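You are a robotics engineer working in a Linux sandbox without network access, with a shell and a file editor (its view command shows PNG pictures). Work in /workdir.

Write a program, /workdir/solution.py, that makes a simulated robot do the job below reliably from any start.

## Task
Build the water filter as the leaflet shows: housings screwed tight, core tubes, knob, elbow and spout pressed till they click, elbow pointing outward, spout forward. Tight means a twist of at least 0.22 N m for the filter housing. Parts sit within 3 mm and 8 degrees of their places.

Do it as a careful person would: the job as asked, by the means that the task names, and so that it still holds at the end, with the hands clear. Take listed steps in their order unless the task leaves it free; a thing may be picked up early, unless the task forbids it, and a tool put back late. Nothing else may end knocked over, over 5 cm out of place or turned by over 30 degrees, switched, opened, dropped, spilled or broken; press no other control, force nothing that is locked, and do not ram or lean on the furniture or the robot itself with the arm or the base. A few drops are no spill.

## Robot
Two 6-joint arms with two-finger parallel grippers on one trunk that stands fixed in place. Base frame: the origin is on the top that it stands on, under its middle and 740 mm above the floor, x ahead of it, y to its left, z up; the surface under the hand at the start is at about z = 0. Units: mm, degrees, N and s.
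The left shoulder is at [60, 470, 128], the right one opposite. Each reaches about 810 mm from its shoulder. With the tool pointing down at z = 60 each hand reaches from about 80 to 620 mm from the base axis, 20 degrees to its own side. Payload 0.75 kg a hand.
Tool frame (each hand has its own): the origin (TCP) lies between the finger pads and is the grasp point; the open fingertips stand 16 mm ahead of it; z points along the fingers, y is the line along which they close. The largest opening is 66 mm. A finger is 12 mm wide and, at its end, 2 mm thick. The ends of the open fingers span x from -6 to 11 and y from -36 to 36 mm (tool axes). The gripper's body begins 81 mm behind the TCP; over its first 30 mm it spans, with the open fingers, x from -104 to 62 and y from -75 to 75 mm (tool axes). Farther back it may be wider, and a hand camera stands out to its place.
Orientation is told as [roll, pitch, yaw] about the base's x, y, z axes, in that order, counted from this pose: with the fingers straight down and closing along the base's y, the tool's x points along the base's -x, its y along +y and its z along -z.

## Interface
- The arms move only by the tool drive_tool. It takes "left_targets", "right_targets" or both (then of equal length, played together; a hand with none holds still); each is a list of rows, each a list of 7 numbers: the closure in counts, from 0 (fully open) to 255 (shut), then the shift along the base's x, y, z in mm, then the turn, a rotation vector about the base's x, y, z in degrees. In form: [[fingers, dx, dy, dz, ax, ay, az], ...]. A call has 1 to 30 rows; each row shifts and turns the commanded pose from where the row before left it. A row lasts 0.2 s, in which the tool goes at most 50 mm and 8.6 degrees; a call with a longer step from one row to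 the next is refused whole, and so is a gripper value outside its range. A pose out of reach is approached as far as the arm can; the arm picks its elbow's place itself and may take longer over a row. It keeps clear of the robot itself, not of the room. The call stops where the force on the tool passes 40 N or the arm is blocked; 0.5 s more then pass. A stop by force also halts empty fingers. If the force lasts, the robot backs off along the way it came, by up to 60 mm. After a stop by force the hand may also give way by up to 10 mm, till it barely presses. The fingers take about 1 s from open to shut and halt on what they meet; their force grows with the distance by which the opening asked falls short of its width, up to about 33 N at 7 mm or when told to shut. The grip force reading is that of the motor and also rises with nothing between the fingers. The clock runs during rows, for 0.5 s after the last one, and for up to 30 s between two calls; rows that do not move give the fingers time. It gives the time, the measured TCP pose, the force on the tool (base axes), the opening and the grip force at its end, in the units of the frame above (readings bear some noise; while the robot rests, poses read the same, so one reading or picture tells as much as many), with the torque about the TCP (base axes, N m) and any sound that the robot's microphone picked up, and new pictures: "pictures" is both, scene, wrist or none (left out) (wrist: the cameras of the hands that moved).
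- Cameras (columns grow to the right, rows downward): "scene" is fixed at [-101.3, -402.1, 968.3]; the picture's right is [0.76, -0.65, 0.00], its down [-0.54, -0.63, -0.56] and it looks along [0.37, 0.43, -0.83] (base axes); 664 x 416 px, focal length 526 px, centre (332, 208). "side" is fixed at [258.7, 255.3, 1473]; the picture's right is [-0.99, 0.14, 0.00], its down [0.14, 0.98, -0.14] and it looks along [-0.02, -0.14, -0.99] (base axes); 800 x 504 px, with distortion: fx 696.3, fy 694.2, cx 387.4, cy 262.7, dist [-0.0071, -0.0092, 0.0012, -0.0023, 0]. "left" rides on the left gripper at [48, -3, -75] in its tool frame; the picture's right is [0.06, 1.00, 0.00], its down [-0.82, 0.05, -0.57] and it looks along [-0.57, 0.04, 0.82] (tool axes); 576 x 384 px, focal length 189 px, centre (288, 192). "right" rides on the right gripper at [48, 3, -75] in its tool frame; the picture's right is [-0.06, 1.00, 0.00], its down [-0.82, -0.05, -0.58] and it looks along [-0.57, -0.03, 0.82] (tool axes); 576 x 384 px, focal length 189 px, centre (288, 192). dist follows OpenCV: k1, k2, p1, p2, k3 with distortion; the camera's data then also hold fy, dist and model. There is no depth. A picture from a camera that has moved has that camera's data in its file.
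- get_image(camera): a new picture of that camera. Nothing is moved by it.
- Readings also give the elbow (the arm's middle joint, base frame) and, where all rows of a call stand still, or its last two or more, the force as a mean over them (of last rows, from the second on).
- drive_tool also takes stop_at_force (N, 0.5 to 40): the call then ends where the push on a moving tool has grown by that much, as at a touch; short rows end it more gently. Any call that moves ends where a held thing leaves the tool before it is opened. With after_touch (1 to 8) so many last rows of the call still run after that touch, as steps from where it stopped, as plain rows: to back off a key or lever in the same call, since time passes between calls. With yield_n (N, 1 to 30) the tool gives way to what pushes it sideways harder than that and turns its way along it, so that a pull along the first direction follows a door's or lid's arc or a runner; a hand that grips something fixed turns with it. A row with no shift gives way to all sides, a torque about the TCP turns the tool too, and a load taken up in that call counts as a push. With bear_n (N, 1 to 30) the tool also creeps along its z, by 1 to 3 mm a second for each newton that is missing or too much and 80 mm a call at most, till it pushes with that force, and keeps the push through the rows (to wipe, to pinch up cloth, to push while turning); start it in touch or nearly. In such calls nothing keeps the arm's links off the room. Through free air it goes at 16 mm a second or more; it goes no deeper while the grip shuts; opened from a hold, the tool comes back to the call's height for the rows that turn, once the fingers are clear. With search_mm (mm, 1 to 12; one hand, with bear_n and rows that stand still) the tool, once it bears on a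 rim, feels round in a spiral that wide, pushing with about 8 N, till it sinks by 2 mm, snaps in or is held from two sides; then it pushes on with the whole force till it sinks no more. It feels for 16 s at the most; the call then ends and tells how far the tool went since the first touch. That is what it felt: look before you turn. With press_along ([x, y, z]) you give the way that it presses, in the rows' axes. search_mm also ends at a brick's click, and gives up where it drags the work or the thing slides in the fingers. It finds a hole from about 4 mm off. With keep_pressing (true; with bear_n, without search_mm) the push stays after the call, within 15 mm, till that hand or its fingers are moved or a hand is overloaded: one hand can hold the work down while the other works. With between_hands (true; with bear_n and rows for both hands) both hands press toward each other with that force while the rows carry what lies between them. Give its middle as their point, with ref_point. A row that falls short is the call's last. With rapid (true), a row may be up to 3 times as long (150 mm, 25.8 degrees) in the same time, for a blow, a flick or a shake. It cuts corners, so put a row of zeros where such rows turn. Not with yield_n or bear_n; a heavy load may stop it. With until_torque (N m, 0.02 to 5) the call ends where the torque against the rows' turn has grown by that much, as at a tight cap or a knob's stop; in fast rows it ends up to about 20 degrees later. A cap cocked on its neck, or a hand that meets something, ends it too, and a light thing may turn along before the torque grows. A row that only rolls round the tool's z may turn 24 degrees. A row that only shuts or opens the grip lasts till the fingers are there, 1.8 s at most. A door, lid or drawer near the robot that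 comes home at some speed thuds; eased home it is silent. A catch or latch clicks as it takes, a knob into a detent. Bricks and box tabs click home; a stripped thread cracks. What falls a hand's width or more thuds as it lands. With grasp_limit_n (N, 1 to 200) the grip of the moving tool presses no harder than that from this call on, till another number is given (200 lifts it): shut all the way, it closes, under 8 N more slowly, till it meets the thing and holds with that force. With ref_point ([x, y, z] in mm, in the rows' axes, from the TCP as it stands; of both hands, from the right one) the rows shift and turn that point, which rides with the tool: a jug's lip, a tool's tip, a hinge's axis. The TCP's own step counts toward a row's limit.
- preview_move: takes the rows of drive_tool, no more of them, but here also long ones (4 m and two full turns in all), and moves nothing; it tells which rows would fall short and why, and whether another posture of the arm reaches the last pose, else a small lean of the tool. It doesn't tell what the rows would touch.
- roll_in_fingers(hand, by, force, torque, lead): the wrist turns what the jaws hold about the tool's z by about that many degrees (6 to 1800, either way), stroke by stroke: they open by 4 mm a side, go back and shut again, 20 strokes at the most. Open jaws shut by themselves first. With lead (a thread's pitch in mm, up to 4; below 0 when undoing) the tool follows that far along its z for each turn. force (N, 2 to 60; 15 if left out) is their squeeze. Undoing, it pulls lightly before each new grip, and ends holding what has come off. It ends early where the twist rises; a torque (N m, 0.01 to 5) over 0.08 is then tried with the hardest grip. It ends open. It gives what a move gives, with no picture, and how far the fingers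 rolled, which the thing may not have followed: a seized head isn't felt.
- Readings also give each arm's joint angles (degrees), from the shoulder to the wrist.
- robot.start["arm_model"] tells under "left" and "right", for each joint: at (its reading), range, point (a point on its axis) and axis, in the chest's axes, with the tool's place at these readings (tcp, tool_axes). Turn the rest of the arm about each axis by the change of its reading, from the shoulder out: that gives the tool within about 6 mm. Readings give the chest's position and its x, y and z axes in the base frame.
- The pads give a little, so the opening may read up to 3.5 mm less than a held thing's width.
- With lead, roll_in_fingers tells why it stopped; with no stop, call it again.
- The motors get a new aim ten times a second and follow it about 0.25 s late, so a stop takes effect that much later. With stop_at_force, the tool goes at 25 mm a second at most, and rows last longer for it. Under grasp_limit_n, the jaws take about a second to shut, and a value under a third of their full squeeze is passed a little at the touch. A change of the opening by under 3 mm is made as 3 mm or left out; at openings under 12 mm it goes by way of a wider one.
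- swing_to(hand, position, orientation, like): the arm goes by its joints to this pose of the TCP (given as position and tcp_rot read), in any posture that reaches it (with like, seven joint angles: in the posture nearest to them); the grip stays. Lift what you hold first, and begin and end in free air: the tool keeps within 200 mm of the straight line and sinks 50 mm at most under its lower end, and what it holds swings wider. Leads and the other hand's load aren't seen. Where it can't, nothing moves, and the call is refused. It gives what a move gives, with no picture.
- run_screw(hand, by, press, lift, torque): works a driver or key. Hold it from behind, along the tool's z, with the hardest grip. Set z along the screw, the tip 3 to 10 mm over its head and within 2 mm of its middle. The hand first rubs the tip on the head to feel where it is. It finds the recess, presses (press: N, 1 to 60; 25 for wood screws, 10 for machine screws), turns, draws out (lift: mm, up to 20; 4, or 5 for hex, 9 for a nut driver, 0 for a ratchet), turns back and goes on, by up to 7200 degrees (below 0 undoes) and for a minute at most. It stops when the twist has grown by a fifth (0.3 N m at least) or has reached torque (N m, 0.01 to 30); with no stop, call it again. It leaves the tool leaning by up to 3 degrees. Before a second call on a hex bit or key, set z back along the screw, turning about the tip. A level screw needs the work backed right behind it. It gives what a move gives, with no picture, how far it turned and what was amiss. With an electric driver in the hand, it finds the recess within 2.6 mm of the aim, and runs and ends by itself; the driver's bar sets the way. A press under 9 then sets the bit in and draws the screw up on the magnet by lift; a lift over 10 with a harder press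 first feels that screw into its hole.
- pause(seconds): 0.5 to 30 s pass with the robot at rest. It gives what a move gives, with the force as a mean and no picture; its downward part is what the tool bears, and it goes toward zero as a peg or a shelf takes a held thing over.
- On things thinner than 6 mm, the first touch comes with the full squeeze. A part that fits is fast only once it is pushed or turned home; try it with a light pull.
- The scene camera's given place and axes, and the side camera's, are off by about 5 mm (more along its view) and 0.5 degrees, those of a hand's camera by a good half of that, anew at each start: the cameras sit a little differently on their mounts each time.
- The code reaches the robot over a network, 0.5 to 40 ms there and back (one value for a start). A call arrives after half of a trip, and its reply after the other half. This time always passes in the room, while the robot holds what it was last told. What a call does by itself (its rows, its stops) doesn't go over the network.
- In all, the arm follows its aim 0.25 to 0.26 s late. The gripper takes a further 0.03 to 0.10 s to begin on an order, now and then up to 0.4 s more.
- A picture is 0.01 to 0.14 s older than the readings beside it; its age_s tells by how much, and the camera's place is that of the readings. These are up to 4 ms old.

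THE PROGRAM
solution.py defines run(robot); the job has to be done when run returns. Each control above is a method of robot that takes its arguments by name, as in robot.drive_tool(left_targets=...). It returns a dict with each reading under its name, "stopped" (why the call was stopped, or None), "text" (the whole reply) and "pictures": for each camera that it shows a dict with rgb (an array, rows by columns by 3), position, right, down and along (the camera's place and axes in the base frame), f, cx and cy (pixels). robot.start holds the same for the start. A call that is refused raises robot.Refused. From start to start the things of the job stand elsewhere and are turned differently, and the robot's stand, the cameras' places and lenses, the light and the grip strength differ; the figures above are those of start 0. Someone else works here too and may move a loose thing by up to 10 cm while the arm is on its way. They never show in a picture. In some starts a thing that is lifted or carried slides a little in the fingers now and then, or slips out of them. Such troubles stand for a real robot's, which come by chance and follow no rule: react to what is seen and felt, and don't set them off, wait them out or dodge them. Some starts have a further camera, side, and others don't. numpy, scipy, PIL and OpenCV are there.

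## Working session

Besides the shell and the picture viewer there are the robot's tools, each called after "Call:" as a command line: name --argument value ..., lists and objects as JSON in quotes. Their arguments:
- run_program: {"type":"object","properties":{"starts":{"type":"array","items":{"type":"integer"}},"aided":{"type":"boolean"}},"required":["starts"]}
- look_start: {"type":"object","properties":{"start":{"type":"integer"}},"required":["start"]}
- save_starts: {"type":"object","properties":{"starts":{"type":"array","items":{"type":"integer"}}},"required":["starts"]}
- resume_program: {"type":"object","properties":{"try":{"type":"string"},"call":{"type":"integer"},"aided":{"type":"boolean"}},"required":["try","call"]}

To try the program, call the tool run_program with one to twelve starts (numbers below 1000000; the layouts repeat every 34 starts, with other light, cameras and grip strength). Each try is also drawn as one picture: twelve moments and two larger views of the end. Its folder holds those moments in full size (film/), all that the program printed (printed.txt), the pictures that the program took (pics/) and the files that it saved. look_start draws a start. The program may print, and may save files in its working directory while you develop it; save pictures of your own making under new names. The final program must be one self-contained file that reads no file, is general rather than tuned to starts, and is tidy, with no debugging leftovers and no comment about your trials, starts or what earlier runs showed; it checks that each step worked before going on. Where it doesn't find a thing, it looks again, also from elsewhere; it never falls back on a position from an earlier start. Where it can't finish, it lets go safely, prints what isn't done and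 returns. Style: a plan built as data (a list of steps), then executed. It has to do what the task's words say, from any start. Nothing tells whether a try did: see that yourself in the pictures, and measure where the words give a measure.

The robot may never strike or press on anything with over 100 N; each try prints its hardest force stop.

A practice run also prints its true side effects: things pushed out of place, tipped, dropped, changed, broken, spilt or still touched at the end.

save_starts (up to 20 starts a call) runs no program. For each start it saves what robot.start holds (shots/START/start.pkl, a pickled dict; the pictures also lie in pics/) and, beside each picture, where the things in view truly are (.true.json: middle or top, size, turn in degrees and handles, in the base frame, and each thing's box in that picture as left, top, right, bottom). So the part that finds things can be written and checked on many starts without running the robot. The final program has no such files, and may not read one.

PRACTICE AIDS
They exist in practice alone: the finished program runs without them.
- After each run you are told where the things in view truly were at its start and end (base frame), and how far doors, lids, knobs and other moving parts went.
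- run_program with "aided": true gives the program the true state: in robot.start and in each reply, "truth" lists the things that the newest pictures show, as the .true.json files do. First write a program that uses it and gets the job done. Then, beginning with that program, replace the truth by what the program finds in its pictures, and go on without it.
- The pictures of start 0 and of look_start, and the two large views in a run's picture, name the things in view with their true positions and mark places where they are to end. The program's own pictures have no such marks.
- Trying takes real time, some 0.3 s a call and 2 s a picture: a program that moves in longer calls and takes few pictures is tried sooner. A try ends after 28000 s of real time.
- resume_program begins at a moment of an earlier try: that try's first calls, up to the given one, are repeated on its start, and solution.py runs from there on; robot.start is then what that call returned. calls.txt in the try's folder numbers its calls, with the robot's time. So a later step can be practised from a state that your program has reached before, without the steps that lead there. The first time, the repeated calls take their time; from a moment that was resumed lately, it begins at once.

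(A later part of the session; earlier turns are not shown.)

```bash
cd /workdir && cat src/plan.py src/sight.py
```

```text
# ---------------------------------------------------------------- choosing grasps and ways

TURNS = np.array([spun(a) for a in range(0, 360, 15)])
FAR, MARGIN, FOREARM, LONGEST = 25.0, 20.0, 43.0, 599.0


def robot_fixtures(arms):
    """The parts of the robot that stand on the table: its mast and the arms' feet."""
    mast = [Tube(50, 0, 36, GREY), Tube(42, 36, 110, BLACK), rod((0, 0, 90), (-180, 0, 640), 26, BLACK)]
    feet = [Tube(108, 0, 16, BLACK), Tube(60, 16, 160, BLACK), Box((-200, -48, 0), (0, 48, 58), BLACK)]
    return [Body("mast", mast, np.eye(4))] + [Body("foot", feet, at(*arm.kin.shoulder[:2])) for arm in arms]


def placed(poses, spheres):
    """The middles of a set of spheres, for each of many poses."""
    return spheres[:, :3] @ poses[:, :3, :3].transpose(0, 2, 1) + poses[:, None, :3, 3]


def clearances(bodies, poses, spheres, arm=None):
    """For each pose of a set of spheres, and of the forearm of an arm that has its tool there, the least distance
    (up to FAR) from the table and from each body. What is only vaguely known never counts as touched."""
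    points, sizes = placed(poses, spheres), spheres[:, 3]
    if arm:
        elbow, wrist = arm.kin.elbow(arm.kin.inverse(poses)), poses[:, :3, 3] - poses[:, :3, 2] * arm.kin.hand
        points = np.hstack([points, elbow[:, None] + np.linspace(0, 0.9, 10)[:, None] * (wrist - elbow)[:, None]])
        sizes = np.r_[sizes, np.full(10, FOREARM)]
    flat, radii = points.reshape(-1, 3), np.tile(sizes, len(poses))
    least = [np.minimum((points[..., 2] - sizes).min(1), FAR)]
    for body in bodies:
        away = flat - apply(body.T, body.centre)
        near = np.flatnonzero(np.einsum("ij,ij->i", away, away) < (body.reach + radii + FAR) ** 2)
        if len(near):
            gaps = np.full(len(flat), FAR)
            gaps[near] = np.minimum(body.gap(flat[near], FAR + radii[near]) - radii[near], FAR)
            least.append(np.maximum(gaps.reshape(len(poses), -1).min(1), -np.inf if isinstance(body, Body) else 1.0))
    return np.array(least).T


def shoulder_room(arm, poses):
    """About how far the hand is from the space round its shoulder that the robot keeps free."""
    return np.linalg.norm(poses[..., :3, 3] - 70 * poses[..., :3, 2] - np.r_[arm.kin.shoulder[:2], 60], axis=-1) - 180


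def self_clearance(arm, poses, q):
    """How far the hand stays from its own arm and shoulder."""
    spheres = hand_spheres(FULL_OPENING)[-20:-3]
    points, elbow = placed(poses, spheres), arm.kin.elbow(q)
    wrist = poses[:, :3, 3] - poses[:, :3, 2] * arm.kin.hand
    least = np.maximum(shoulder_room(arm, poses), 0.4 * shoulder_room(arm, poses) + 15)
    for a, b in ((elbow, 0.2 * elbow + 0.8 * wrist), (arm.kin.shoulder + 0 * elbow, elbow)):
        along, to = (b - a)[:, None], points - a[:, None]
        share = np.clip(np.sum(to * along, -1) / np.sum(along * along, -1), 0, 1)
        least = np.minimum(least, (np.linalg.norm(to - share[..., None] * along, axis=-1) - spheres[:, 3] - 30).min(1))
    return least


class Grasps:
    """All ways to hold a kind of part: tool poses in its frame, by class (grip and tilt) and by turn about its axis."""

    def __init__(self, kind, grips):
        self.classes = [(grip, tilt) for grip in grips for tilt in grip.tilts]
        self.tools = np.array([TURNS @ hand_pose((0, grip.aside, grip.height), 0, tilt) @ at(-PAD_X, 0, grip.depth - FINGERTIP)
                               for grip, tilt in self.classes])
        itself = Body(kind.name, kind.solids, at(0, 0, 1000))
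        self.cost = np.full(self.tools.shape[:2], np.inf)
        for row, (grip, _) in enumerate(self.classes):
            self.cost[row, clearances([itself], itself.T @ self.tools[row], hand_spheres(grip.width + 2)).min(1) > 0.3] = grip.cost


def approach_opening(grip):
    return min(grip.width + 16, FULL_OPENING)


def release_opening(grip):
    return min(grip.width + 10, FULL_OPENING)


def pose_costs(arm, tools, opening, rise, bodies, slack=0.0):
    """What it costs an arm to stand at each tool pose and that much above it; infinite where it can't,
    even with its limits eased by slack (mm and degrees)."""
    raised = at(0, 0, rise) @ tools
    q, above = arm.kin.inverse(tools), arm.kin.inverse(raised)
    tilt = np.degrees(np.arccos(np.clip(-tools[:, 2, 2], -1, 1)))
    level = (tilt < 96 + slack) & (np.abs(tools[:, 2, 1]) < 0.13 + 0.03 * slack)
    good = np.flatnonzero(arm.allows(q, slack) & arm.allows(above, 2 * slack) & level)
    cost = np.full(len(tools), np.inf)
    if len(good):
        q, above, tilt = q[good], above[good], tilt[good]
        gaps = clearances(bodies, tools[good], hand_spheres(opening), arm)
        own = np.minimum(self_clearance(arm, tools[good], q), self_clearance(arm, raised[good], above))
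        price = (tilt / 35) ** 2 + np.sum(2 * np.clip(1 - gaps[:, 1:] / 10, 0, 1) ** 2, axis=1)
        price += (np.maximum(46 - above[:, 2], 0) / 10) ** 2 + (np.maximum(30 - q[:, 4], 0) / 12) ** 2
        price += (np.maximum(tools[good, 2, :3] @ arm.mount[:3, 2] + 0.55, 0) / 0.4) ** 2
        price += (q[:, 3] / 70) ** 2 + 0.3 * (q[:, 5] / 120) ** 2 + 4 * np.clip(1 - own / 25, 0, 1) ** 2
        price += np.maximum(20 - shoulder_room(arm, tools[good]), 0) / 6
        for T in arm.shunned:
            alike = np.einsum("nij,ij->n", tools[good, :3, :3], T[:3, :3]) > 2.85
            price += 4 * (alike & (np.linalg.norm(tools[good, :3, 3] - T[:3, 3], axis=1) < 25))
        cost[good] = np.where((gaps.min(1) > 0.8 - slack) & (own > 3 - slack), price, np.inf)
    return cost


def grasp_costs(arm, kind, T, opening, rise, bodies):
    """The cost of each of a kind's grasps, with the part at T."""
    grasps, costs = kind.grasps, np.full(kind.grasps.cost.shape, np.inf)
    for grip in T[2, 2] < 0.6 and [grip for grip in kind.grips if grip.lying] or kind.grips:
        rows = [k for k, (other, _) in enumerate(grasps.classes) if other is grip]
        usable = np.isfinite(grasps.cost[rows])
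        some = np.full(usable.shape, np.inf)
        some[usable] = pose_costs(arm, T @ grasps.tools[rows][usable], opening(grip), rise, bodies)
        costs[rows] = some
    return costs


@dataclass
class Transfer:
    """A way to take a part, and where to put it down first if it can't go straight to its place."""
    cost: float
    arm: Arm
    part: Part
    grasp: tuple
    stopover: np.ndarray


class Ways:
    """For each arm and grasp of a part: what it costs to take it, and to get it to its place from there on."""

    def __init__(self, arms, part, take, leave):
        self.arms, self.part, self.take = arms, part, take + part.kind.grasps.cost
        self.leave, self.over, self.stopovers = self.leaving(leave), np.zeros(leave.shape, int), [None]

    def leaving(self, costs):
        """A round part may be left with any turn."""
        return np.broadcast_to(costs.min(2, keepdims=True), costs.shape) if self.part.kind.round else costs

    def widen(self, stopovers):
        """Also allow for putting the part down at one of these poses and taking it anew."""
        known = self.leave + self.part.kind.grasps.cost
        for T, costs in stopovers:
            onward = self.leaving(costs) + (costs + known).min() + 2
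            self.over[onward < self.leave] = len(self.stopovers)
            self.leave = np.minimum(self.leave, onward)
            self.stopovers.append(T)

    def bar(self, transfer):
        self.take[(self.arms.index(transfer.arm), *transfer.grasp)] = np.inf

    def best(self):
        total = self.take + self.leave
        index = np.unravel_index(total.argmin(), total.shape)
        return Transfer(total[index], self.arms[index[0]], self.part, index[1:], self.stopovers[self.over[index]])


def part_spheres(part):
    """Spheres that cover a part, in its own frame."""
    spheres = []
    for solid in part.solids:
        size = min(solid.radius, 9.0)
        for z in np.linspace(solid.z0, solid.z1, int((solid.z1 - solid.z0) / 14) + 2):
            ring = TURNS[::3, :3, 0] * (solid.radius - 0.5 * size) + z * EZ if solid.radius > 9 else [z * EZ]
            spheres += [(*p, 0.7 * size) for p in apply(solid.frame, ring)]
    return np.array(spheres)


def lowest(part, T):
    """The height of a part's lowest point at a pose."""
    return min(apply(T @ solid.frame, solid.outline(np.zeros(3), 4.0)[0])[:, 2].min() for solid in part.solids)


def lifted(arm, q, level):
    """The joint pose with the tool raised to a level: drawn in if the arm is too short, and leant if the wrist can't bend so far."""
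    T = arm.kin.forward(q)
    if T[2, 3] >= level:
        return q
    T[2, 3] = level
    wrist = apply(T, (0, 0, -arm.kin.hand)) - arm.kin.shoulder
    T[:2, 3] += min(np.sqrt(max(LONGEST ** 2 - wrist[2] ** 2, 0)) - np.hypot(*wrist[:2]), 0) * unit(wrist[:2])
    return arm.within(arm.kin.inverse(T))


def between(arm, a, b, step=38.0):
    """Joint poses from a to b, at most a row apart."""
    shares = np.linspace(0, 1, 9)
    poses = [arm.kin.forward(a + (b - a) * s) for s in shares]
    steps = np.array([difference(B, A) for A, B in zip(poses, poses[1:])])
    count = int(8 * max(np.linalg.norm(steps[:, :3], axis=1).max() / step, np.linalg.norm(steps[:, 3:], axis=1).max() / 7.6)) + 1
    return [a + (b - a) * k / count for k in range(1, count + 1)]


def crowding(arm, corners, bodies, spheres):
    """How much a way through some joint poses lacks of its margin to things; near its ends less is asked."""
    path = np.array(corners[:1] + [q for a, b in zip(corners, corners[1:]) for q in between(arm, a, b, 18)])
    poses = np.array([arm.kin.forward(q) for q in path])
    gaps = np.c_[clearances(bodies, poses, spheres, arm), self_clearance(arm, poses, path)]
    away = np.linalg.norm(poses[:, None, :3, 3] - poses[[0, -1], :3, 3], axis=2)
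    wanted = np.minimum((gaps[[0, -1]] + 0.25 * away[..., None] - 2).min(1), MARGIN)
    return np.sum(np.maximum(wanted - gaps, 0) ** 2 * (1 + 9 * (gaps < 3)))


def route(arm, goal, bodies):
    """A way to a tool pose: up as far as is needed, across (by a detour, if need be), and down."""
    start, end = arm.q, arm.kin.inverse(goal)
    spheres = hand_spheres(max(arm.width, FULL_OPENING * (1 - arm.closure / 255)))
    if arm.part:
        held = part_spheres(arm.part)
        spheres = np.vstack([spheres, np.c_[apply(arm.carried, held[:, :3]), held[:, 3]]])
    if np.linalg.norm(goal[:2, 3] - arm.T[:2, 3]) > 120:
        bodies = bodies + [Body("loose things", [Box((-900, -900, 0), (900, 900, 60), GREY)], np.eye(4))]
    levels, chance, options = np.arange(min(arm.T[2, 3], goal[2, 3], 400), 420, 20), np.random.default_rng(0), []
    for attempt, level in enumerate([*levels, *chance.choice(levels, 60)]):
        corners = [start, lifted(arm, start, level), lifted(arm, end, level), end]
        detour = attempt >= len(levels)
        if detour:
            corners.insert(2, arm.within((corners[1] + corners[2]) / 2 + chance.normal((0, -10, 0, 0, 0, 0), (15, 12, 20, 25, 20, 30))))
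        options.append((crowding(arm, corners, bodies, spheres), 0.05 * level + 60 * detour, corners))
        if min(option[0] for option in options) <= (300 if attempt + 1 >= len(levels) else 0):
            break
    lack, _, corners = min(options, key=lambda option: option[0] + option[1])
    if lack > 30 or len(corners) > 4: trace("route", round(lack), len(options), len(corners))  # dbg
    steps = [30] + [38] * (len(corners) - 3) + [25]
    return [q for a, b, step in zip(corners, corners[1:], steps) if np.abs(a - b).max() > 1e-6 for q in between(arm, a, b, step)] or [end]


def backed_off(tool, part, clear):
    """A tool pose drawn back and up until its fingers are clear of a part by so much."""
    poses = np.array([at(*unit(EZ - tool[:3, 2]) * way) @ tool for way in range(6, 160, 2)])
    return poses[np.argmax(clearances([part], poses, hand_spheres(0)).min(1) >= clear)]


# ---------------------------------------------------------------- the cameras

FINGER_OUTLINE = np.array([(21.1, 29.8, -48), (8.3, 0.5, 16.8), (-1.4, 0, 15.3), (-27.2, 7.1, -56)])


def finger_outline(width, side):
    """Corners of one finger's silhouette, in the tool frame."""
    return (FINGER_OUTLINE + (0, width / 2, 0)) * (1, side, 1)


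def table_colour(views):
    """The usual colour of the work top in some views of one camera."""
    x, y = np.meshgrid(np.arange(60, 480, 12.0), np.arange(-400, 400, 12.0))
    points, samples = np.c_[x.ravel(), y.ravel(), 0 * x.ravel()], []
    for view in views:
        pixels = view.project(points)
        samples.append(view.colours(pixels[view.sees(pixels)]) * view.white)
    samples = np.vstack(samples)
    plain = (samples.min(1) > 0.6 * samples.max(1)) & (samples.mean(1) > 40)
    return np.percentile(samples[plain], 45, axis=0) if plain.sum() > 20 else views[0].white


def hide_fingers(view, tool, width):
    for side in (1, -1):
        corners = view.project(apply(tool, finger_outline(width, side)))
        border = view.middle[0] + 400 * side
        polygon = np.vstack([(border, corners[0, 1] - 25), corners, (corners[3, 0], 500), (border, 500)]).astype(np.int32)
        cv2.fillPoly(view.usable, [polygon], 0)
        cv2.polylines(view.usable, [polygon], True, 0, 5)


def hide_bodies(view, bodies):
    h, w = view.usable.shape
    u, v = np.meshgrid(np.arange(4, w, 8.0), np.arange(4, h, 8.0))
    covered = (cast(bodies, view.eye, view.rays(np.c_[u.ravel(), v.ravel()]))[2] >= 0).reshape(u.shape).astype(np.uint8)
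    view.usable[cv2.resize(cv2.dilate(covered, np.ones((3, 3))), (w, h), interpolation=cv2.INTER_NEAREST) > 0] = 0


def fit_mount(views, mount, width):
    """A hand camera's true pose in its tool frame, from the outline of the fingers. Returns it and how sure it is."""
    view = copy.copy(views[0])
    view.image, view.T = np.median([v.image for v in views], axis=0), mount
    points, ways = [], []
    for side in (1, -1):
        corners = finger_outline(width, side)
        for a, b, shares in zip(corners, corners[1:], ((0.15, 0.93, 16), (0.25, 0.75, 4), (0.06, 0.9, 16))):
            points.append(a + np.linspace(*shares)[:, None] * (b - a))
            ways += [side * unit(b - a)] * shares[2]
    points, x = np.vstack(points), np.zeros(6)
    for reach in (16, 10, 5, 3, 2):
        view.T = nudged(mount, x)
        pixels = view.project(points)
        along = view.project(points + 0.2 * np.array(ways)) - pixels
        normal = np.c_[-along[:, 1], along[:, 0]] / np.linalg.norm(along, axis=1, keepdims=True)
        shifts = np.arange(-reach, reach + 0.1, 0.5)
        grey = {d: view.colours(pixels + (shifts[:, None, None] + d) * normal).mean(-1) for d in (-2, -1, 1, 2)}
        shift, height = peaks((grey[1] - grey[-1]) * (grey[-2] < 0.45 * grey[2]), shifts)
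        found = pixels + shift[:, None] * normal
        x, information = solve(lambda y: np.sum((view.pixels(apply(inv(nudged(mount, y)), points)) - found) * normal, axis=1),
                               2.0 * (height > 0.12), x, (3, 3, 3, 0.3, 0.3, 0.3), 0.3 * reach)
    trace("mount", x, np.mean(height > 0.12))  # dbg
    return nudged(mount, x)


def locate(view, body, others, reach):
    """A body's pose as one hand camera sees it, when the camera's aim may be off by reach pixels."""
    coarse = view.blurred(1.2)
    edges, shifts = Edges(coarse, body, others, 5, stride=2), np.arange(-reach, reach + 1, 3) / view.f
    turns = Rotation.from_rotvec([(a, b, roll) for a in shifts for b in shifts for roll in np.radians((-6, -3, 0, 3, 6))]).as_matrix()
    poses = view.T @ np.array([pose(R) for R in turns]) @ inv(view.T) @ body.T
    best = body.moved(poses[edges.support(poses).argmax()])
    return fit([view], best, others, (20, 20, 20, 8, 8, 8), widths=(6, 4, 3, 2, 1.5, 1.5))


def calibrate(arms, base, sightings):
    """Fit the joints' offsets and the base's place to sightings of it: (arm, joint readings, base's pose in the camera)."""
    def place(x):
        return nudged(base.T, np.array([x[0], x[1], 0, 0, 0, x[2]]))

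    def misses(x):
        offsets = dict(zip(arms, x[3:].reshape(-1, 6)))
        return np.concatenate([difference(arm.kin.forward(q + offsets[arm]) @ arm.mount @ seen, place(x), (0, 0, BASE_TOP))
                               / (1, 1, 1, 0.35, 0.35, 0.3) for arm, q, seen in sightings])

    x = np.r_[0, 0, 0, np.concatenate([arm.offset for arm in arms])]
    for scale in (30, 8, 3, 3):
        x, _ = solve(misses, 1.0, x, [12, 12, 3] + [2, 0.8, 0.8, 4, 2.5, 4] * len(arms), scale)
    for arm, offset in zip(arms, x[3:].reshape(-1, 6)):
        arm.offset = offset
    trace("calibrated", len(sightings), x, misses(x).reshape(-1, 6).std(0))  # dbg
    return place(x)
```

```bash
cd /workdir && cat src/find.py src/steps.py src/dev.py
```

```text
# ---------------------------------------------------------------- finding things

TABLE_AREA = ((-30.0, -470.0), (720.0, 660.0))
ALL_TURNS, HEIGHTS = range(0, 360, 12), (6.0, 16.0, 29.0, 48.0, 70.0, 116.0)


def tinged(colours):
    """Colours with their hue stressed over their brightness."""
    return 2.2 * colours - 1.2 * colours.mean(-1, keepdims=True)


class Overhead:
    """Plan views of an area, made from several views; at each height the things that end there show sharply."""

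    def __init__(self, views, area=TABLE_AREA, step=2.5):
        self.views, self.step, self.layers, self.known = views, step, {}, []
        self.x, self.y = np.meshgrid(*(np.arange(a, b, step) for a, b in zip(*area)), indexing="ij")

    def layer(self, z):
        """Colour and smoothness of the plane at a height, and where it is seen at all."""
        if z not in self.layers:
            points = np.stack([self.x, self.y, z + 0 * self.x], -1).astype(np.float32)
            values, coarseness = [], []
            for view in self.views:
                local = (points - view.eye.astype(np.float32)) @ view.T[:3, :3].astype(np.float32)
                pixels = view.pixels(local)
                grain = np.einsum("ijk,ijk->ij", local, local) / view.f / max(view.eye[2] - z, 1)
                values.append(cv2.remap(view.textured(), pixels.astype(np.float32), None, cv2.INTER_LINEAR))
                coarseness.append(np.where(view.sees(pixels) & (local[..., 2] > 20) & (grain < 6), grain, np.inf))
            best = np.argsort(coarseness, axis=0)[:5]
            seen = np.isfinite(np.take_along_axis(np.array(coarseness), best, 0))
            ranked = np.sort(np.where(seen[..., None], np.take_along_axis(np.array(values), best[..., None], 0), np.inf), axis=0)
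            count = seen.sum(0)[None, ..., None]
            middle = (np.take_along_axis(ranked, np.maximum(count - 1, 0) // 2, 0) + np.take_along_axis(ranked, count // 2, 0))[0] / 2
            self.layers[z] = np.where(count[0] > 0, middle, 1).astype(np.float32), count[0, ..., 0] > 0
        return self.layers[z]

    def under(self, body, margin):
        """Where a body stands, or within a margin of it."""
        covered = np.zeros(self.x.shape, np.uint8)
        for solid in body.solids:
            corners = apply(body.T @ solid.frame, solid.outline(np.zeros(3), 6.0)[0])
            if corners[:, 2].min() < 60:
                cells = np.rint((corners[:, :2] - (self.x[0, 0], self.y[0, 0])) / self.step).astype(np.int32)
                cv2.fillConvexPoly(covered, cv2.convexHull(cells[:, ::-1].copy()), 1)
        size = 2 * int(margin / self.step) + 1
        return cv2.dilate(covered, cv2.getStructuringElement(cv2.MORPH_ELLIPSE, (size, size))) > 0

    def explain(self, bodies):
        """From now on, take what looks like these bodies in their places for bare table."""
        self.known += [(self.under(body, 6), body.name) for body in bodies]

    def surroundings(self):
        """All wide areas that look unlike the table and are not yet explained."""
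        colours = self.unexplained(HEIGHTS[0])[..., :3]
        grey = np.maximum(colours.mean(-1), 0.05)
        odd = ((grey < 0.62) | (np.ptp(colours, axis=-1) > 0.22 * grey)).astype(np.uint8)
        disc = cv2.getStructuringElement(cv2.MORPH_ELLIPSE, (int(75 / self.step) | 1,) * 2)
        return cv2.morphologyEx(cv2.blur(255 * odd, (int(30 / self.step),) * 2) // 150, cv2.MORPH_OPEN, disc)

    def explain_surroundings(self):
        """From now on, pass over the surroundings."""
        disc = cv2.getStructuringElement(cv2.MORPH_ELLIPSE, (int(36 / self.step) | 1,) * 2)
        self.known.append((cv2.dilate(self.surroundings(), disc) > 0, "surroundings"))

    def unexplained(self, z):
        image = self.layer(z)[0].copy()
        hue = image[..., :3] / np.maximum(image[..., :3].mean(-1, keepdims=True), 0.05)
        for covered, name in self.known:
            if name == "rack":
                covered = covered & (np.linalg.norm(hue - np.divide(WOOD, np.mean(WOOD)), axis=-1) < 0.27)
            elif name == "base":
                covered = covered & (np.ptp(hue, axis=-1) < 0.6)
            image[covered] = 1
        return image


class Surroundings:
    """What lies round the work, such as trays and bins: a low obstacle of unknown shape."""

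    T, centre, reach, height = np.eye(4), np.zeros(3), 2000.0, 45.0

    def __init__(self, overhead):
        self.corner, self.step = np.array([overhead.x[0, 0], overhead.y[0, 0]]), overhead.step
        self.distance = cv2.distanceTransform(1 - overhead.surroundings(), cv2.DIST_L2, 3) * overhead.step

    def gap(self, points, within=None):
        cells = np.clip(np.rint((points[:, :2] - self.corner) / self.step).astype(int), 0, np.array(self.distance.shape) - 1)
        return np.hypot(self.distance[cells[:, 0], cells[:, 1]], np.maximum(points[:, 2] - self.height, 0))


def overlap(part, other):
    """Whether two parts would take up much the same room."""
    return np.mean(other.gap(apply(part.T, part_spheres(part)[:, :3])) < 1.5) > 0.2 or (
        part.kind is other.kind and np.linalg.norm(apply(part.T, part.centre) - apply(other.T, other.centre)) < 0.6 * part.reach)


def stencil(body, step):
    """A body's plan view with a margin of table: colours, weights, and the usual height of what shows."""
    half = int((np.hypot(*apply(body.T, body.centre)[:2]) + body.reach + 12) / step)
    x, y = np.meshgrid(*[(np.arange(-2 * half - 1, 2 * half + 1) + 0.5) * step / 2] * 2, indexing="ij")
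    rays = np.c_[x.ravel(), y.ravel(), np.full(x.size, -5000.0)]
    depth, colours, who = cast([body], np.array([0, 0, 5000.0]), rays / np.linalg.norm(rays, axis=1, keepdims=True))
    size = (2 * half + 1,) * 2
    covered = (who == 0).reshape(x.shape).astype(np.float32)
    shade = 1 - 0.5 * (1 - covered) * cv2.GaussianBlur(covered, (0, 0), 10 / step)
    colours = cv2.GaussianBlur(colours.reshape(*x.shape, 3).astype(np.float32) * shade[..., None], (0, 0), 3 / step)
    inside = cv2.resize(covered, size, interpolation=cv2.INTER_AREA)
    weights = cv2.dilate(inside, cv2.getStructuringElement(cv2.MORPH_ELLIPSE, (11, 11) if is_shiny(body.solids[0]) else (7, 7)))
    return cv2.resize(colours, size, interpolation=cv2.INTER_AREA), weights / weights.sum(), np.percentile(5000 - depth[who == 0], 60)


def candidates(overhead, body, turns, count):
    """The likeliest poses of a body that rests on a top as its own pose says, each with its likeness."""
    colours, weights, height = stencil(body, overhead.step)
    half, image = len(weights) // 2, overhead.unexplained(min(HEIGHTS, key=lambda z: abs(z - height)))
    if is_shiny(body.solids[0]):
        image, colours = image[..., 3:], np.maximum(4 * cv2.GaussianBlur(colours, (0, 0), 1.4)[..., :1] - 3, 0.7)
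    else:
        image, colours = tinged(image[..., :3]), tinged(colours)
    usual = np.tensordot(weights, colours, 2)
    energy = np.sum(weights[..., None] * (colours - usual) ** 2)
    powers = np.dstack([image, np.sum(image ** 2, axis=-1)])
    best, yaws = np.full(overhead.x.shape, -np.inf), np.zeros(overhead.x.shape)
    for yaw in turns:
        turning = cv2.getRotationMatrix2D((half, half), yaw, 1)
        pattern = cv2.warpAffine(np.dstack([weights[..., None] * (colours - usual), weights]), turning, weights.shape)
        means = cv2.filter2D(powers, -1, pattern[..., -1] / pattern[..., -1].sum())
        shared = sum(cv2.filter2D(image[..., c], -1, pattern[..., c]) for c in range(len(usual)))
        scatter = means[..., -1] + np.sum(0.3 * (means[..., :-1] - usual) ** 2 - means[..., :-1] ** 2, axis=-1)
        likeness = 2 * shared / (energy + scatter)
        yaws[likeness > best], best = yaw, np.maximum(best, likeness)
    found = []
    for _ in range(count):
        k = np.unravel_index(best.argmax(), best.shape)
        found.append((best[k], at(overhead.x[k], overhead.y[k]) @ spun(yaws[k]) @ body.T))
        best[np.hypot(overhead.x - overhead.x[k], overhead.y - overhead.y[k]) < max(0.5 * body.reach, 12)] = -np.inf
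    return found


def sweep(views, body, others, poses):
    """Of many poses near the body's own, the one whose edges the views bear out best."""
    sets = [Edges(view.blurred(1.2), body, others, 4, stride=1.5) for view in views]
    support = [sum(len(edges) * edges.support(some) for edges in sets) for some in np.array_split(poses, len(poses) // 1000 + 1)]
    return poses[np.concatenate(support).argmax()]


def spread(T, xs, ys, yaws=(0,)):
    """A pose shifted over a grid, and turned about its own upright."""
    turned = [pose(turn(EZ, yaw) @ T[:3, :3], T[:3, 3]) for yaw in yaws]
    shifts = np.zeros((len(xs) * len(ys), 1, 4, 4))
    shifts[:, 0, :2, 3] = list(itertools.product(xs, ys))
    return (shifts + turned).reshape(-1, 4, 4)


def nearest_views(views, body, count):
    """The views that show a body largest."""
    middle, ranked = apply(body.T, body.centre), []
    around = middle + 0.6 * body.reach * np.vstack([np.zeros(3), np.eye(3), -np.eye(3)])
    for view in views:
        share = np.mean(view.sees(view.project(around)))
        if share > 0.5 and (middle - view.eye) @ view.T[:3, 2] > 20:
            ranked.append((np.linalg.norm(middle - view.eye) / view.f / share ** 2, len(ranked), view))
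    return [view for _, _, view in sorted(ranked)[:count]]


def hue_miss(views, body, others):
    """How far the hue that the views show on a body is from its own."""
    misses = []
    for view in views:
        middle = apply(body.T, body.centre)
        steps = np.linspace(-1, 1, 15) * view.f * body.reach / np.linalg.norm(middle - view.eye)
        pixels = view.project(middle) + np.array(list(itertools.product(steps, steps)))
        pixels = pixels[view.sees(pixels)]
        _, expected, who = cast([body, *others], view.eye, view.rays(pixels))
        seen, expected = view.colours(pixels[who == 0]) + 0.15, expected[who == 0] + 0.15
        misses += list(np.linalg.norm(seen / seen.mean(1, keepdims=True) - expected / expected.mean(1, keepdims=True), axis=1))
    return np.median(misses) if misses else 1.0


def examine(views, body, others, prior=(4, 4, 0.7, 0.3, 0.3, 6), widths=(4, 2.5, 2), hue=0.25):
    """Fit a guessed pose to the views that show it best. Returns how well they bear it out (0 to 1), and the pose."""
    views = nearest_views(views, body, 4) if len(views) > 1 else views
    T, agreed, count = fit(views, body, others, prior, widths=widths, slack=1.3)
    return agreed / (count + 12) * np.clip(2 - hue_miss(views, body.moved(T), others) / hue, 0, 1), T


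# ---------------------------------------------------------------- the plan

CARTRIDGES = {"sediment": "white cartridge", "carbon": "black cartridge", "mineral": "green cartridge"}

PLAN = [
    *[Step(f"{name} seal ring", "ring", boss, BOSS_TOP, 43.2, BASE_TOP) for name, boss in BOSSES.items()],
    *[Step(f"{name} core tube", "tube", boss, BOSS_TOP, 31, BASE_TOP, "click") for name, boss in BOSSES.items()],
    *[Step(f"{name} cartridge", CARTRIDGES[name], boss, TUBE_TOP, BOSS_TOP, BOSS_TOP) for name, boss in BOSSES.items()],
    *[Step(f"{name} top disc", "disc", boss, TUBE_TOP, 115, 115) for name, boss in BOSSES.items()],
    *[Step(f"{name} housing", "housing", boss, BOSS_TOP, 41.2, 33.5, "screw", over=TUBE_TOP) for name, boss in BOSSES.items()],
    Step("inlet strainer", "strainer", INLET, PORT_TOP, 51.5, BASE_TOP),
    Step("check valve", "valve", OUTLET, PORT_TOP, 51.5, BASE_TOP),
    Step("knob", "knob", PIN, PIN_TOP, 36.5, BASE_TOP, "click"),
    Step("elbow", "elbow", INLET, PORT_TOP, 52.5, 50.5, "click", pointing=180.0),
    Step("spout", "spout", OUTLET, PORT_TOP, 52.5, 50.5, "click", pointing=-90.0),
]


def run(robot):
    job, to_do = Job(robot), list(PLAN)
    try:
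        views = job.survey()
        job.find_furniture(views)
        job.find_parts(views, [step.kind for step in PLAN])
        while to_do:
            if job.skipping(to_do): continue  # dbg
            job.perform(to_do[0])
            to_do.pop(0)
    except (Failure, Interrupted, robot.Refused) as trouble:
        print(f"Stopped: {trouble}. Not done: {', '.join(step.what for step in to_do)}.")
    finally:
        job.leave()


import pickle, time, traceback
np.set_printoptions(precision=2, suppress=True, linewidth=220)
_T = {'lines': [], 'n': 0, 't0': time.time(), 'echo': False, 'cpu': time.process_time()}
def trace(*a):
    s = f"[{_T['n']}] " + ' '.join(f'{x:.2f}' if isinstance(x, (float, np.floating)) else str(x) for x in a)
    _T['lines'].append(s)
    if _T['echo']: print(s)
_T['snaps'] = []
def keep(tag, j, arm, **k):
    _T['snaps'].append(dict(tag=tag, n=_T['n'], hand=arm.hand, offset=[a.offset.copy() for a in j.arms], mount=[a.mount.copy() for a in j.arms], white=dict(j.white),
          reply=[{k: v for k, v in a.reply.items() if k not in ('pictures', 'text')} for a in j.arms], base=j.base.T.copy(), rack=j.rack.T.copy(), leaflet=j.leaflet.T.copy(),
          parts=[(p.name, p.T.copy(), p.seat) for p in j.parts], held=None if arm.part is None else (j.parts.index(arm.part), arm.grip.__dict__, arm.pinch, arm.carried), **k))
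def _skipping(job, to_do):
    step = to_do[0]
    trace("STEP", step.what)
    try: job.perform(step)
    except Failure as trouble:
        print("NOT DONE", step.what, trouble); trace("NOT DONE", step.what, trouble); job.leave(); _T['bad'] = _T.get('bad', 0) + 1
        if _T['bad'] > 2: to_do[1:] = []
    to_do.pop(0); return True
Job.skipping = _skipping
class Rec:
    def __init__(s, robot):
        s.robot = robot; s.start = robot.start; s.Refused = robot.Refused; s.log = [('start', {}, s.strip(robot.start), time.time())]
    def strip(s, r):
        r = dict(r)
        if r.get('pictures'): r['pictures'] = {c: {k: v for k, v in p.items() if k != 'rgb'} for c, p in r['pictures'].items()}
        return r
    def __getattr__(s, n):
        f = getattr(s.robot, n)
        def g(**k):
            _T['n'] += 1
            try: r = f(**k)
            except s.Refused as e:
                s.log.append((n, k, {'refused': str(e)}, time.time())); raise
            s.log.append((n, k, s.strip(r), time.time())); return r
        return g
    def save(s):
        pickle.dump(s.log, open('log.pkl', 'wb')); pickle.dump(_T['snaps'], open('snaps.pkl', 'wb')); open('trace.txt', 'w').write('\n'.join(_T['lines']) + '\n')
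_plain_run = globals().get('run')
def main(robot): _plain_run(robot)
def run(robot):
    rec = Rec(robot)
    try: main(rec)
    except Exception: print(traceback.format_exc()[-900:]); trace(traceback.format_exc())
    finally:
        print('calls', _T['n'], 'real', int(time.time() - _T['t0']), 'cpu', int(time.process_time() - _T['cpu'])); rec.save()
```

```bash
cd /workdir && cat src/place.py
```

```text
# ---------------------------------------------------------------- the work place

BASE_LOOKS = [(0, 40, 210, 0), (50, 90, 180, 15), (90, 10, 210, -10), (0, -20, 230, -15),
              (-50, 100, 180, 20), (-90, 10, 210, -10), (0, 160, 180, 30)]
TABLE_LOOKS = [((300, 430), -80, 0, 240, -8), ((400, 290), -50, 20, 230, 0), ((130, 220), 0, 0, 230, -8), ((420, 130), 30, 20, 230, 0)]
SEARCH_ORDER = ("ring", "tube", "housing", "green cartridge", "black cartridge", "white cartridge",
                "disc", "valve", "strainer", "knob", "elbow", "spout")
NEAR_LOOKS = [(0, 50, 190, 0), (70, 70, 170, 5), (-70, 70, 170, 5), (0, -40, 200, -15), (0, 140, 160, 15)]
OUTER_LOOK = ((300, 600), 60, 20, 230, 0)


class Failure(Exception):
    """A step did not work out."""


class Workplace:
    """What is known of the table and of the cameras that look at it."""

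    def __init__(self, robot):
        self.robot = robot
        self.arms = [Arm(robot, hand) for hand in HANDS]
        self.fixtures = robot_fixtures(self.arms)
        self.base, self.rack = Body("base", base_solids()), Body("rack", rack_solids())
        self.leaflet = Body("leaflet", leaflet_solids())
        self.parts, self.surroundings = [], []
        self.white, self.chance = {}, np.random.default_rng(0)

    def things(self, without=()):
        """All that stands on the table."""
        known = [self.base, self.rack, self.leaflet, *self.parts]
        held = [arm.part for arm in self.arms]
        return [body for body in known if body.T is not None and body not in without and body not in held]

    def standing(self, without=()):
        """All that a hand has to keep clear of, but for the other arm."""
        return self.things(without) + self.fixtures + self.surroundings

    def obstacles(self, arm):
        return self.standing() + [other.body() for other in self.arms if other is not arm]

    def parking(self, arm):
        return hand_pose((290, arm.kin.shoulder[1] + 30 * arm.side, 290))

    def busy(self):
        """The arms that are not parked."""
        return [arm for arm in self.arms if arm.part or np.linalg.norm(arm.T[:3, 3] - self.parking(arm)[:3, 3]) > 40]

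    def park(self, arms):
        for arm in self.busy():
            if arm in arms:
                arm.follow(route(arm, self.parking(arm), self.obstacles(arm)))

    def nearest_arm(self, point):
        """The arm that gets most easily to a point."""
        return min(self.arms, key=lambda arm: abs(np.linalg.norm(point[:2] - arm.kin.shoulder[:2]) - 330))

    def go(self, arm, goal, picture=False):
        """Move an arm through free air, with the other one out of its way."""
        self.park([other for other in self.arms if other is not arm])
        arm.follow(route(arm, goal, self.obstacles(arm)), picture)

    def view(self, camera, reply):
        """A picture with its true camera pose. The robot is blanked out, unless a held part may be in front of it."""
        arm = next((arm for arm in self.arms if arm.hand == camera), None)
        view = View(reply["pictures"][camera], arm and arm.T @ arm.mount, self.white.get(camera, (100, 100, 100)))
        if not (arm and arm.part):
            hide_bodies(view, self.fixtures + [other.body() for other in self.arms if other is not arm])
        if arm:
            hide_fingers(view, arm.T, arm.width)
            view.arm, view.readings = arm, arm.q - arm.offset
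        return view

    def look_at(self, arm, point, bearing, back, height, tilt):
        """A hand camera's view of a point, from a bearing that is counted from the way the arm reaches there."""
        shoulder = arm.kin.shoulder[:2]
        facing = (turn(EZ, heading(point - shoulder) + bearing * arm.side) @ EX)[:2]
        place = np.clip(point - back * facing, (120, -600), (450, 600))
        for radius in sorted(range(200, 520, 20), key=lambda r: abs(r - np.linalg.norm(place - shoulder))):
            p = shoulder + radius * unit(place - shoulder)
            goal = hand_pose((*p, height), heading(place + 120 * facing - p), tilt)
            q = arm.kin.inverse(goal)
            if (arm.allows(q) and q[2] > 35 and self_clearance(arm, goal[None], q[None])[0] > 15
                    and clearances(self.fixtures, goal[None], hand_spheres(FULL_OPENING), arm).min() > 20):
                self.go(arm, goal, picture=True)
                return [self.view(arm.hand, arm.reply)]
        return []

    def fixed_views(self):
        views = []
        for camera in ("scene", "side"):
            if camera in self.robot.start["pictures"]:
                view = self.view(camera, self.robot.get_image(camera=camera))
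                view.balance(table_colour([view]))
                views.append(view)
        return views

    def survey(self):
        for arm in self.arms:
            arm.swing(self.parking(arm))
        fixed = self.fixed_views()
        likeness, self.base.T = candidates(Overhead(fixed, step=5), self.base.moved(np.eye(4)), range(0, 360, 5), 1)[0]
        trace("base", likeness, self.base.T[:3, 3], heading(self.base.T[:3, 0]))  # dbg
        views, of_base = list(fixed), []
        for arm in self.arms:
            own = []
            for point, *look in [OUTER_LOOK] * int(arm.side > 0) + TABLE_LOOKS:
                own += self.look_at(arm, np.array(point) * (1, arm.side), *look)
            for look in BASE_LOOKS:
                of_base += self.look_at(arm, self.base.T[:2, 3], *look)
            own += [view for view in of_base if view.arm is arm]
            self.white[arm.hand] = table_colour(own)
            for view in own:
                view.balance(self.white[arm.hand])
            arm.mount = fit_mount(own, arm.mount, arm.width)
            views += own
        sightings = []
        for view in of_base:
            arm = view.arm
            view.T = arm.kin.forward(view.readings + arm.offset) @ arm.mount
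            T, agreed, count = locate(view, self.base, [], 30 if sum(s[0] is arm for s in sightings) < 3 else 12)
            trace("sighting", arm.hand, int(agreed), count, difference(T, self.base.T))  # dbg
            if count > 100 and agreed > 0.62 * count:
                sightings.append((arm, view.readings, inv(view.T) @ T))
                self.base.T = calibrate(self.arms, self.base, sightings)
        for view in views[len(fixed):]:
            view.T = view.arm.kin.forward(view.readings + view.arm.offset) @ view.arm.mount
        for view in fixed:
            T = fit([view], self.base, [], (5, 5, 8, 0.5, 0.5, 0.5), widths=(7, 5, 3, 2, 1.5),
                    place=lambda x: view.T @ inv(nudged(view.T, x)) @ self.base.T)[0]
            view.T = self.base.T @ inv(T) @ view.T
        return views

    def find_furniture(self, views):
        """Find the rack and the leaflet."""
        overhead = Overhead(views, step=5)
        overhead.explain([self.base])
        guesses = candidates(overhead, self.rack.moved(np.eye(4)), range(0, 180, 5), 2)
        tried = [examine(views, self.rack.moved(T @ spun(half)), [self.base], (8, 8, 0.5, 0.2, 0.2, 3), (7, 4, 2.5, 2))
                 for _, T in guesses for half in (0, 180)]
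        score, self.rack.T = max(tried, key=lambda found: found[0])
        guess = self.leaflet.moved(at(545, 80))
        poses = spread(guess.T, range(-90, 91, 6), range(-300, 301, 8), range(-10, 11, 5))
        guess.T = sweep(views[:2] + nearest_views(views[2:], guess, 3), guess, [], poses)
        self.leaflet.T = examine(views, guess, [], (8, 8, 0.5, 0.2, 0.5, 3))[1]
        trace("rack", score, self.rack.T[:3, 3], heading(self.rack.T[:3, 0]), "leaflet", self.leaflet.T[:3, 3])  # dbg

    def move(self, body, T):
        """Note a new pose of the base or the rack, and of the parts that it bears."""
        for part in self.parts:
            borne = body.solids[0].gap(apply(inv(body.T), [(*apply(part.T, part.centre)[:2], 4)]))[0] < 0
            if part.seat is not None and body is self.base:
                part.T = T @ part.seat
            elif borne and part in self.things():
                part.T = T @ inv(body.T) @ part.T
        body.T = T

    def find_again(self, arm, body):
        """Look for the base or the rack round the place where it stood."""
        views = [view for look in BASE_LOOKS[:3] for view in self.look_at(arm, body.T[:2, 3], *look[:2], 240, look[3])]
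        shifts = np.arange(-112, 113, 4.0)
        guess = sweep(views[:2], body, [], spread(body.T, shifts, shifts, np.arange(-30, 31, 2.0)))
        score, T = examine(views, body.moved(guess), [], (5, 5, 0.5, 0.2, 0.2, 3), (7, 4, 2.5, 2))
        trace("again", body.name, score, difference(T, body.T))  # dbg
        if score > 0.35:
            self.move(body, at(*T[:2, 3]) @ spun(heading(T[:3, 0])))

    def level(self, point):
        """Height of the top that lies under a point."""
        for body, top in ((self.base, BASE_TOP), (self.rack, RACK_TOP)):
            if body.solids[0].gap(apply(inv(body.T), [(point[0], point[1], top - 3)]))[0] < 0:
                return top
        return 0.0

    def racked(self, kind):
        """Where the rack holds parts of a kind."""
        if kind.name == "spout":
            return [self.rack.T @ at(*RACK_PEG, RACK_TOP) @ spun(yaw) for yaw in range(0, 360, 20)]
        return [self.rack.T @ at(*place) for place in {"ring": RACK_RINGS, "tube": RACK_TUBES}.get(kind.name, [])]

    def resting(self, overhead, kind, rest, count):
        """Where parts of a kind seem to rest in some way, each with its likeness."""
        turns = [0] if kind.round and abs(rest[2, 2]) > 0.9 else ALL_TURNS
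        part = Part(kind, rest)
        return [(likeness, at(0, 0, self.level(apply(T, part.centre))) @ T)
                for likeness, T in candidates(overhead, part, turns, count) if likeness > 0.25]

    def weigh(self, views, kind, likeness, guess):
        """How well some views bear out a guessed part, and its refined pose."""
        if is_shiny(kind.solids[0]):
            score, T = examine(views, Part(kind, guess), self.things(), (6, 6, 4, 5, 5, 8))
            return score + 0.8 * np.clip(likeness - 0.55, -0.1, 0.15), T
        tried = [examine(views, Part(kind, guess), self.things())]
        if not kind.round and 0.18 < tried[0][0] < 0.6:
            tried += [examine(views, Part(kind, guess @ spun(yaw)), self.things()) for yaw in range(30, 360, 30)]
        return max(tried, key=lambda option: option[0])

    def leaning(self, views, kind, flat):
        """The same for a part that may lean on something, from its pose as if it did not."""
        part, tried = Part(kind, flat), []
        for way, lean in itertools.product(TURNS[::3, :3, 0], (15, 35)):
            guess = nudged(flat, np.r_[0, 0, 0, lean * way], part.centre)
            guess = at(0, 0, lowest(part, flat) - lowest(part, guess)) @ guess
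            tried.append(examine(views, part.moved(guess), self.things(), (5, 5, 3, 8, 8, 6), (6, 4, 2.5, 2)))
        score, T = max(tried, key=lambda option: option[0])
        trace("leaning", score, T[:3, 2:].T.ravel())  # dbg
        return score - 0.1, T

    def best_apart(self, kind, tried, least):
        """The best of some scored poses, as parts that are not in each other's way or in that of known ones."""
        found = []
        for score, T in sorted(tried, key=lambda option: -option[0]):
            part = Part(kind, T)
            rivals = [other for other in self.parts if other in self.things()] + [other for _, other in found]
            if score > least and not any(overlap(part, rival) for rival in rivals):
                found.append((score, part))
        return found

    def discover(self, overhead, kind, wanted, least=0.38, fallen=False):
        """Add up to so many parts of a kind, from those that the views show and that are not yet known."""
        tried = []

        def sure():
            return len(self.best_apart(kind, tried, 0.62)) >= wanted

        for rest in [None] + kind.rests:
            guesses = [(0.55, T) for T in self.racked(kind)] if rest is None else self.resting(overhead, kind, rest, wanted + 8)
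            for likeness, guess in guesses:
                if not sure():
                    score, T = self.weigh(overhead.views, kind, likeness, guess)
                    remote = min(np.linalg.norm(apply(T, Part(kind).centre) - arm.kin.shoulder) for arm in self.arms) > 640
                    tried.append((score * (1.35 if rest is None and kind.round else 0.6 if remote else 1), T))
            if sure():
                break
        for score, part in self.best_apart(kind, tried, 0.15)[:2] if fallen else ():
            tried += [self.leaning(overhead.views, kind, part.T)] if score < 0.72 else []
        found = self.best_apart(kind, tried, least)
        trace("discover", kind.name, [(round(float(a), 2), *apply(p.T, p.centre).round().astype(int).tolist()) for a, p in found[:5]], np.sort([a for a, _ in tried])[::-1][:8])  # dbg
        parts = [part for _, part in found[:wanted]]
        self.parts += parts
        overhead.explain(parts)
        return parts

    def find_parts(self, views, needed):
        overhead = Overhead(views)
        overhead.explain(self.things() + self.fixtures)
        self.surroundings = [Surroundings(overhead), Body("leaflet's back", [leaflet_back()], self.leaflet.T)]
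        overhead.explain_surroundings()
        for name in SEARCH_ORDER:
            if name in needed:
                self.discover(overhead, KINDS[name], needed.count(name))

    def see_turn(self, part):
        """The pose of the standing spout, with the turn that its bend shows from above; None if that does not show."""
        stem, bend = (Body(part.name, solids, part.T) for solids in (part.solids[:2], part.solids[2:]))
        point, views = part.T[:2, 3], []
        for bearing in (0, 70, -70):
            views += self.look_at(self.nearest_arm(point), point, bearing, -24, part.T[2, 3] + 205, 0)
            keep("turn", self, self.nearest_arm(point), part=self.parts.index(part))  # dbg
            tried = [examine(views, bend.moved(part.T @ spun(yaw)), self.things([part]) + [stem], (2, 2, 0.5, 0.2, 0.2, 6))
                     for yaw in range(0, 360, 10)]
            score, T = max(tried, key=lambda option: option[0])
            rival = max(other for other, U in tried if angle(U[:3, 0], T[:3, 0]) > 15)
            trace("see_turn", score, rival, wrap(heading(T[:3, 0]) - heading(part.T[:3, 0])), difference(T, part.T, bend.centre)[:3])  # dbg
            if score > max(0.42, rival + 0.14):
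                return at(*part.T[:3, 3]) @ spun(heading(T[:3, 0]))
        return None

    def search_near(self, kind, point):
        """Look for a part within about a hand's length of a point."""
        views = []
        for look in NEAR_LOOKS:
            views += self.look_at(self.nearest_arm(point), point[:2], *look)
            if len(views) > 1:
                overhead = Overhead(views, (point[:2] - 200, point[:2] + 200))
                overhead.explain(self.things() + self.fixtures)
                for part in self.discover(overhead, kind, 1, 0.55 if len(views) < 4 else 0.42, fallen=True):
                    return part
        return None

    def search_table(self, kind):
        """Look for a part all over the table."""
        views = []
        for arm in self.arms:
            for point, *look in [OUTER_LOOK] * int(arm.side > 0) + TABLE_LOOKS:
                views += self.look_at(arm, np.array(point) * (1, arm.side) + self.chance.uniform(-40, 40, 2), *look)
            views += self.look_at(arm, self.base.T[:2, 3], *BASE_LOOKS[0])
        self.park(self.arms)
        overhead = Overhead(self.fixed_views() + views)
        overhead.explain(self.things() + self.fixtures)
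        overhead.explain_surroundings()
        guesses = self.discover(overhead, kind, 3, 0.2)
        self.parts = [part for part in self.parts if part not in guesses]
        return next(filter(None, (self.search_near(kind, apply(guess.T, guess.centre)) for guess in guesses)), None)
```

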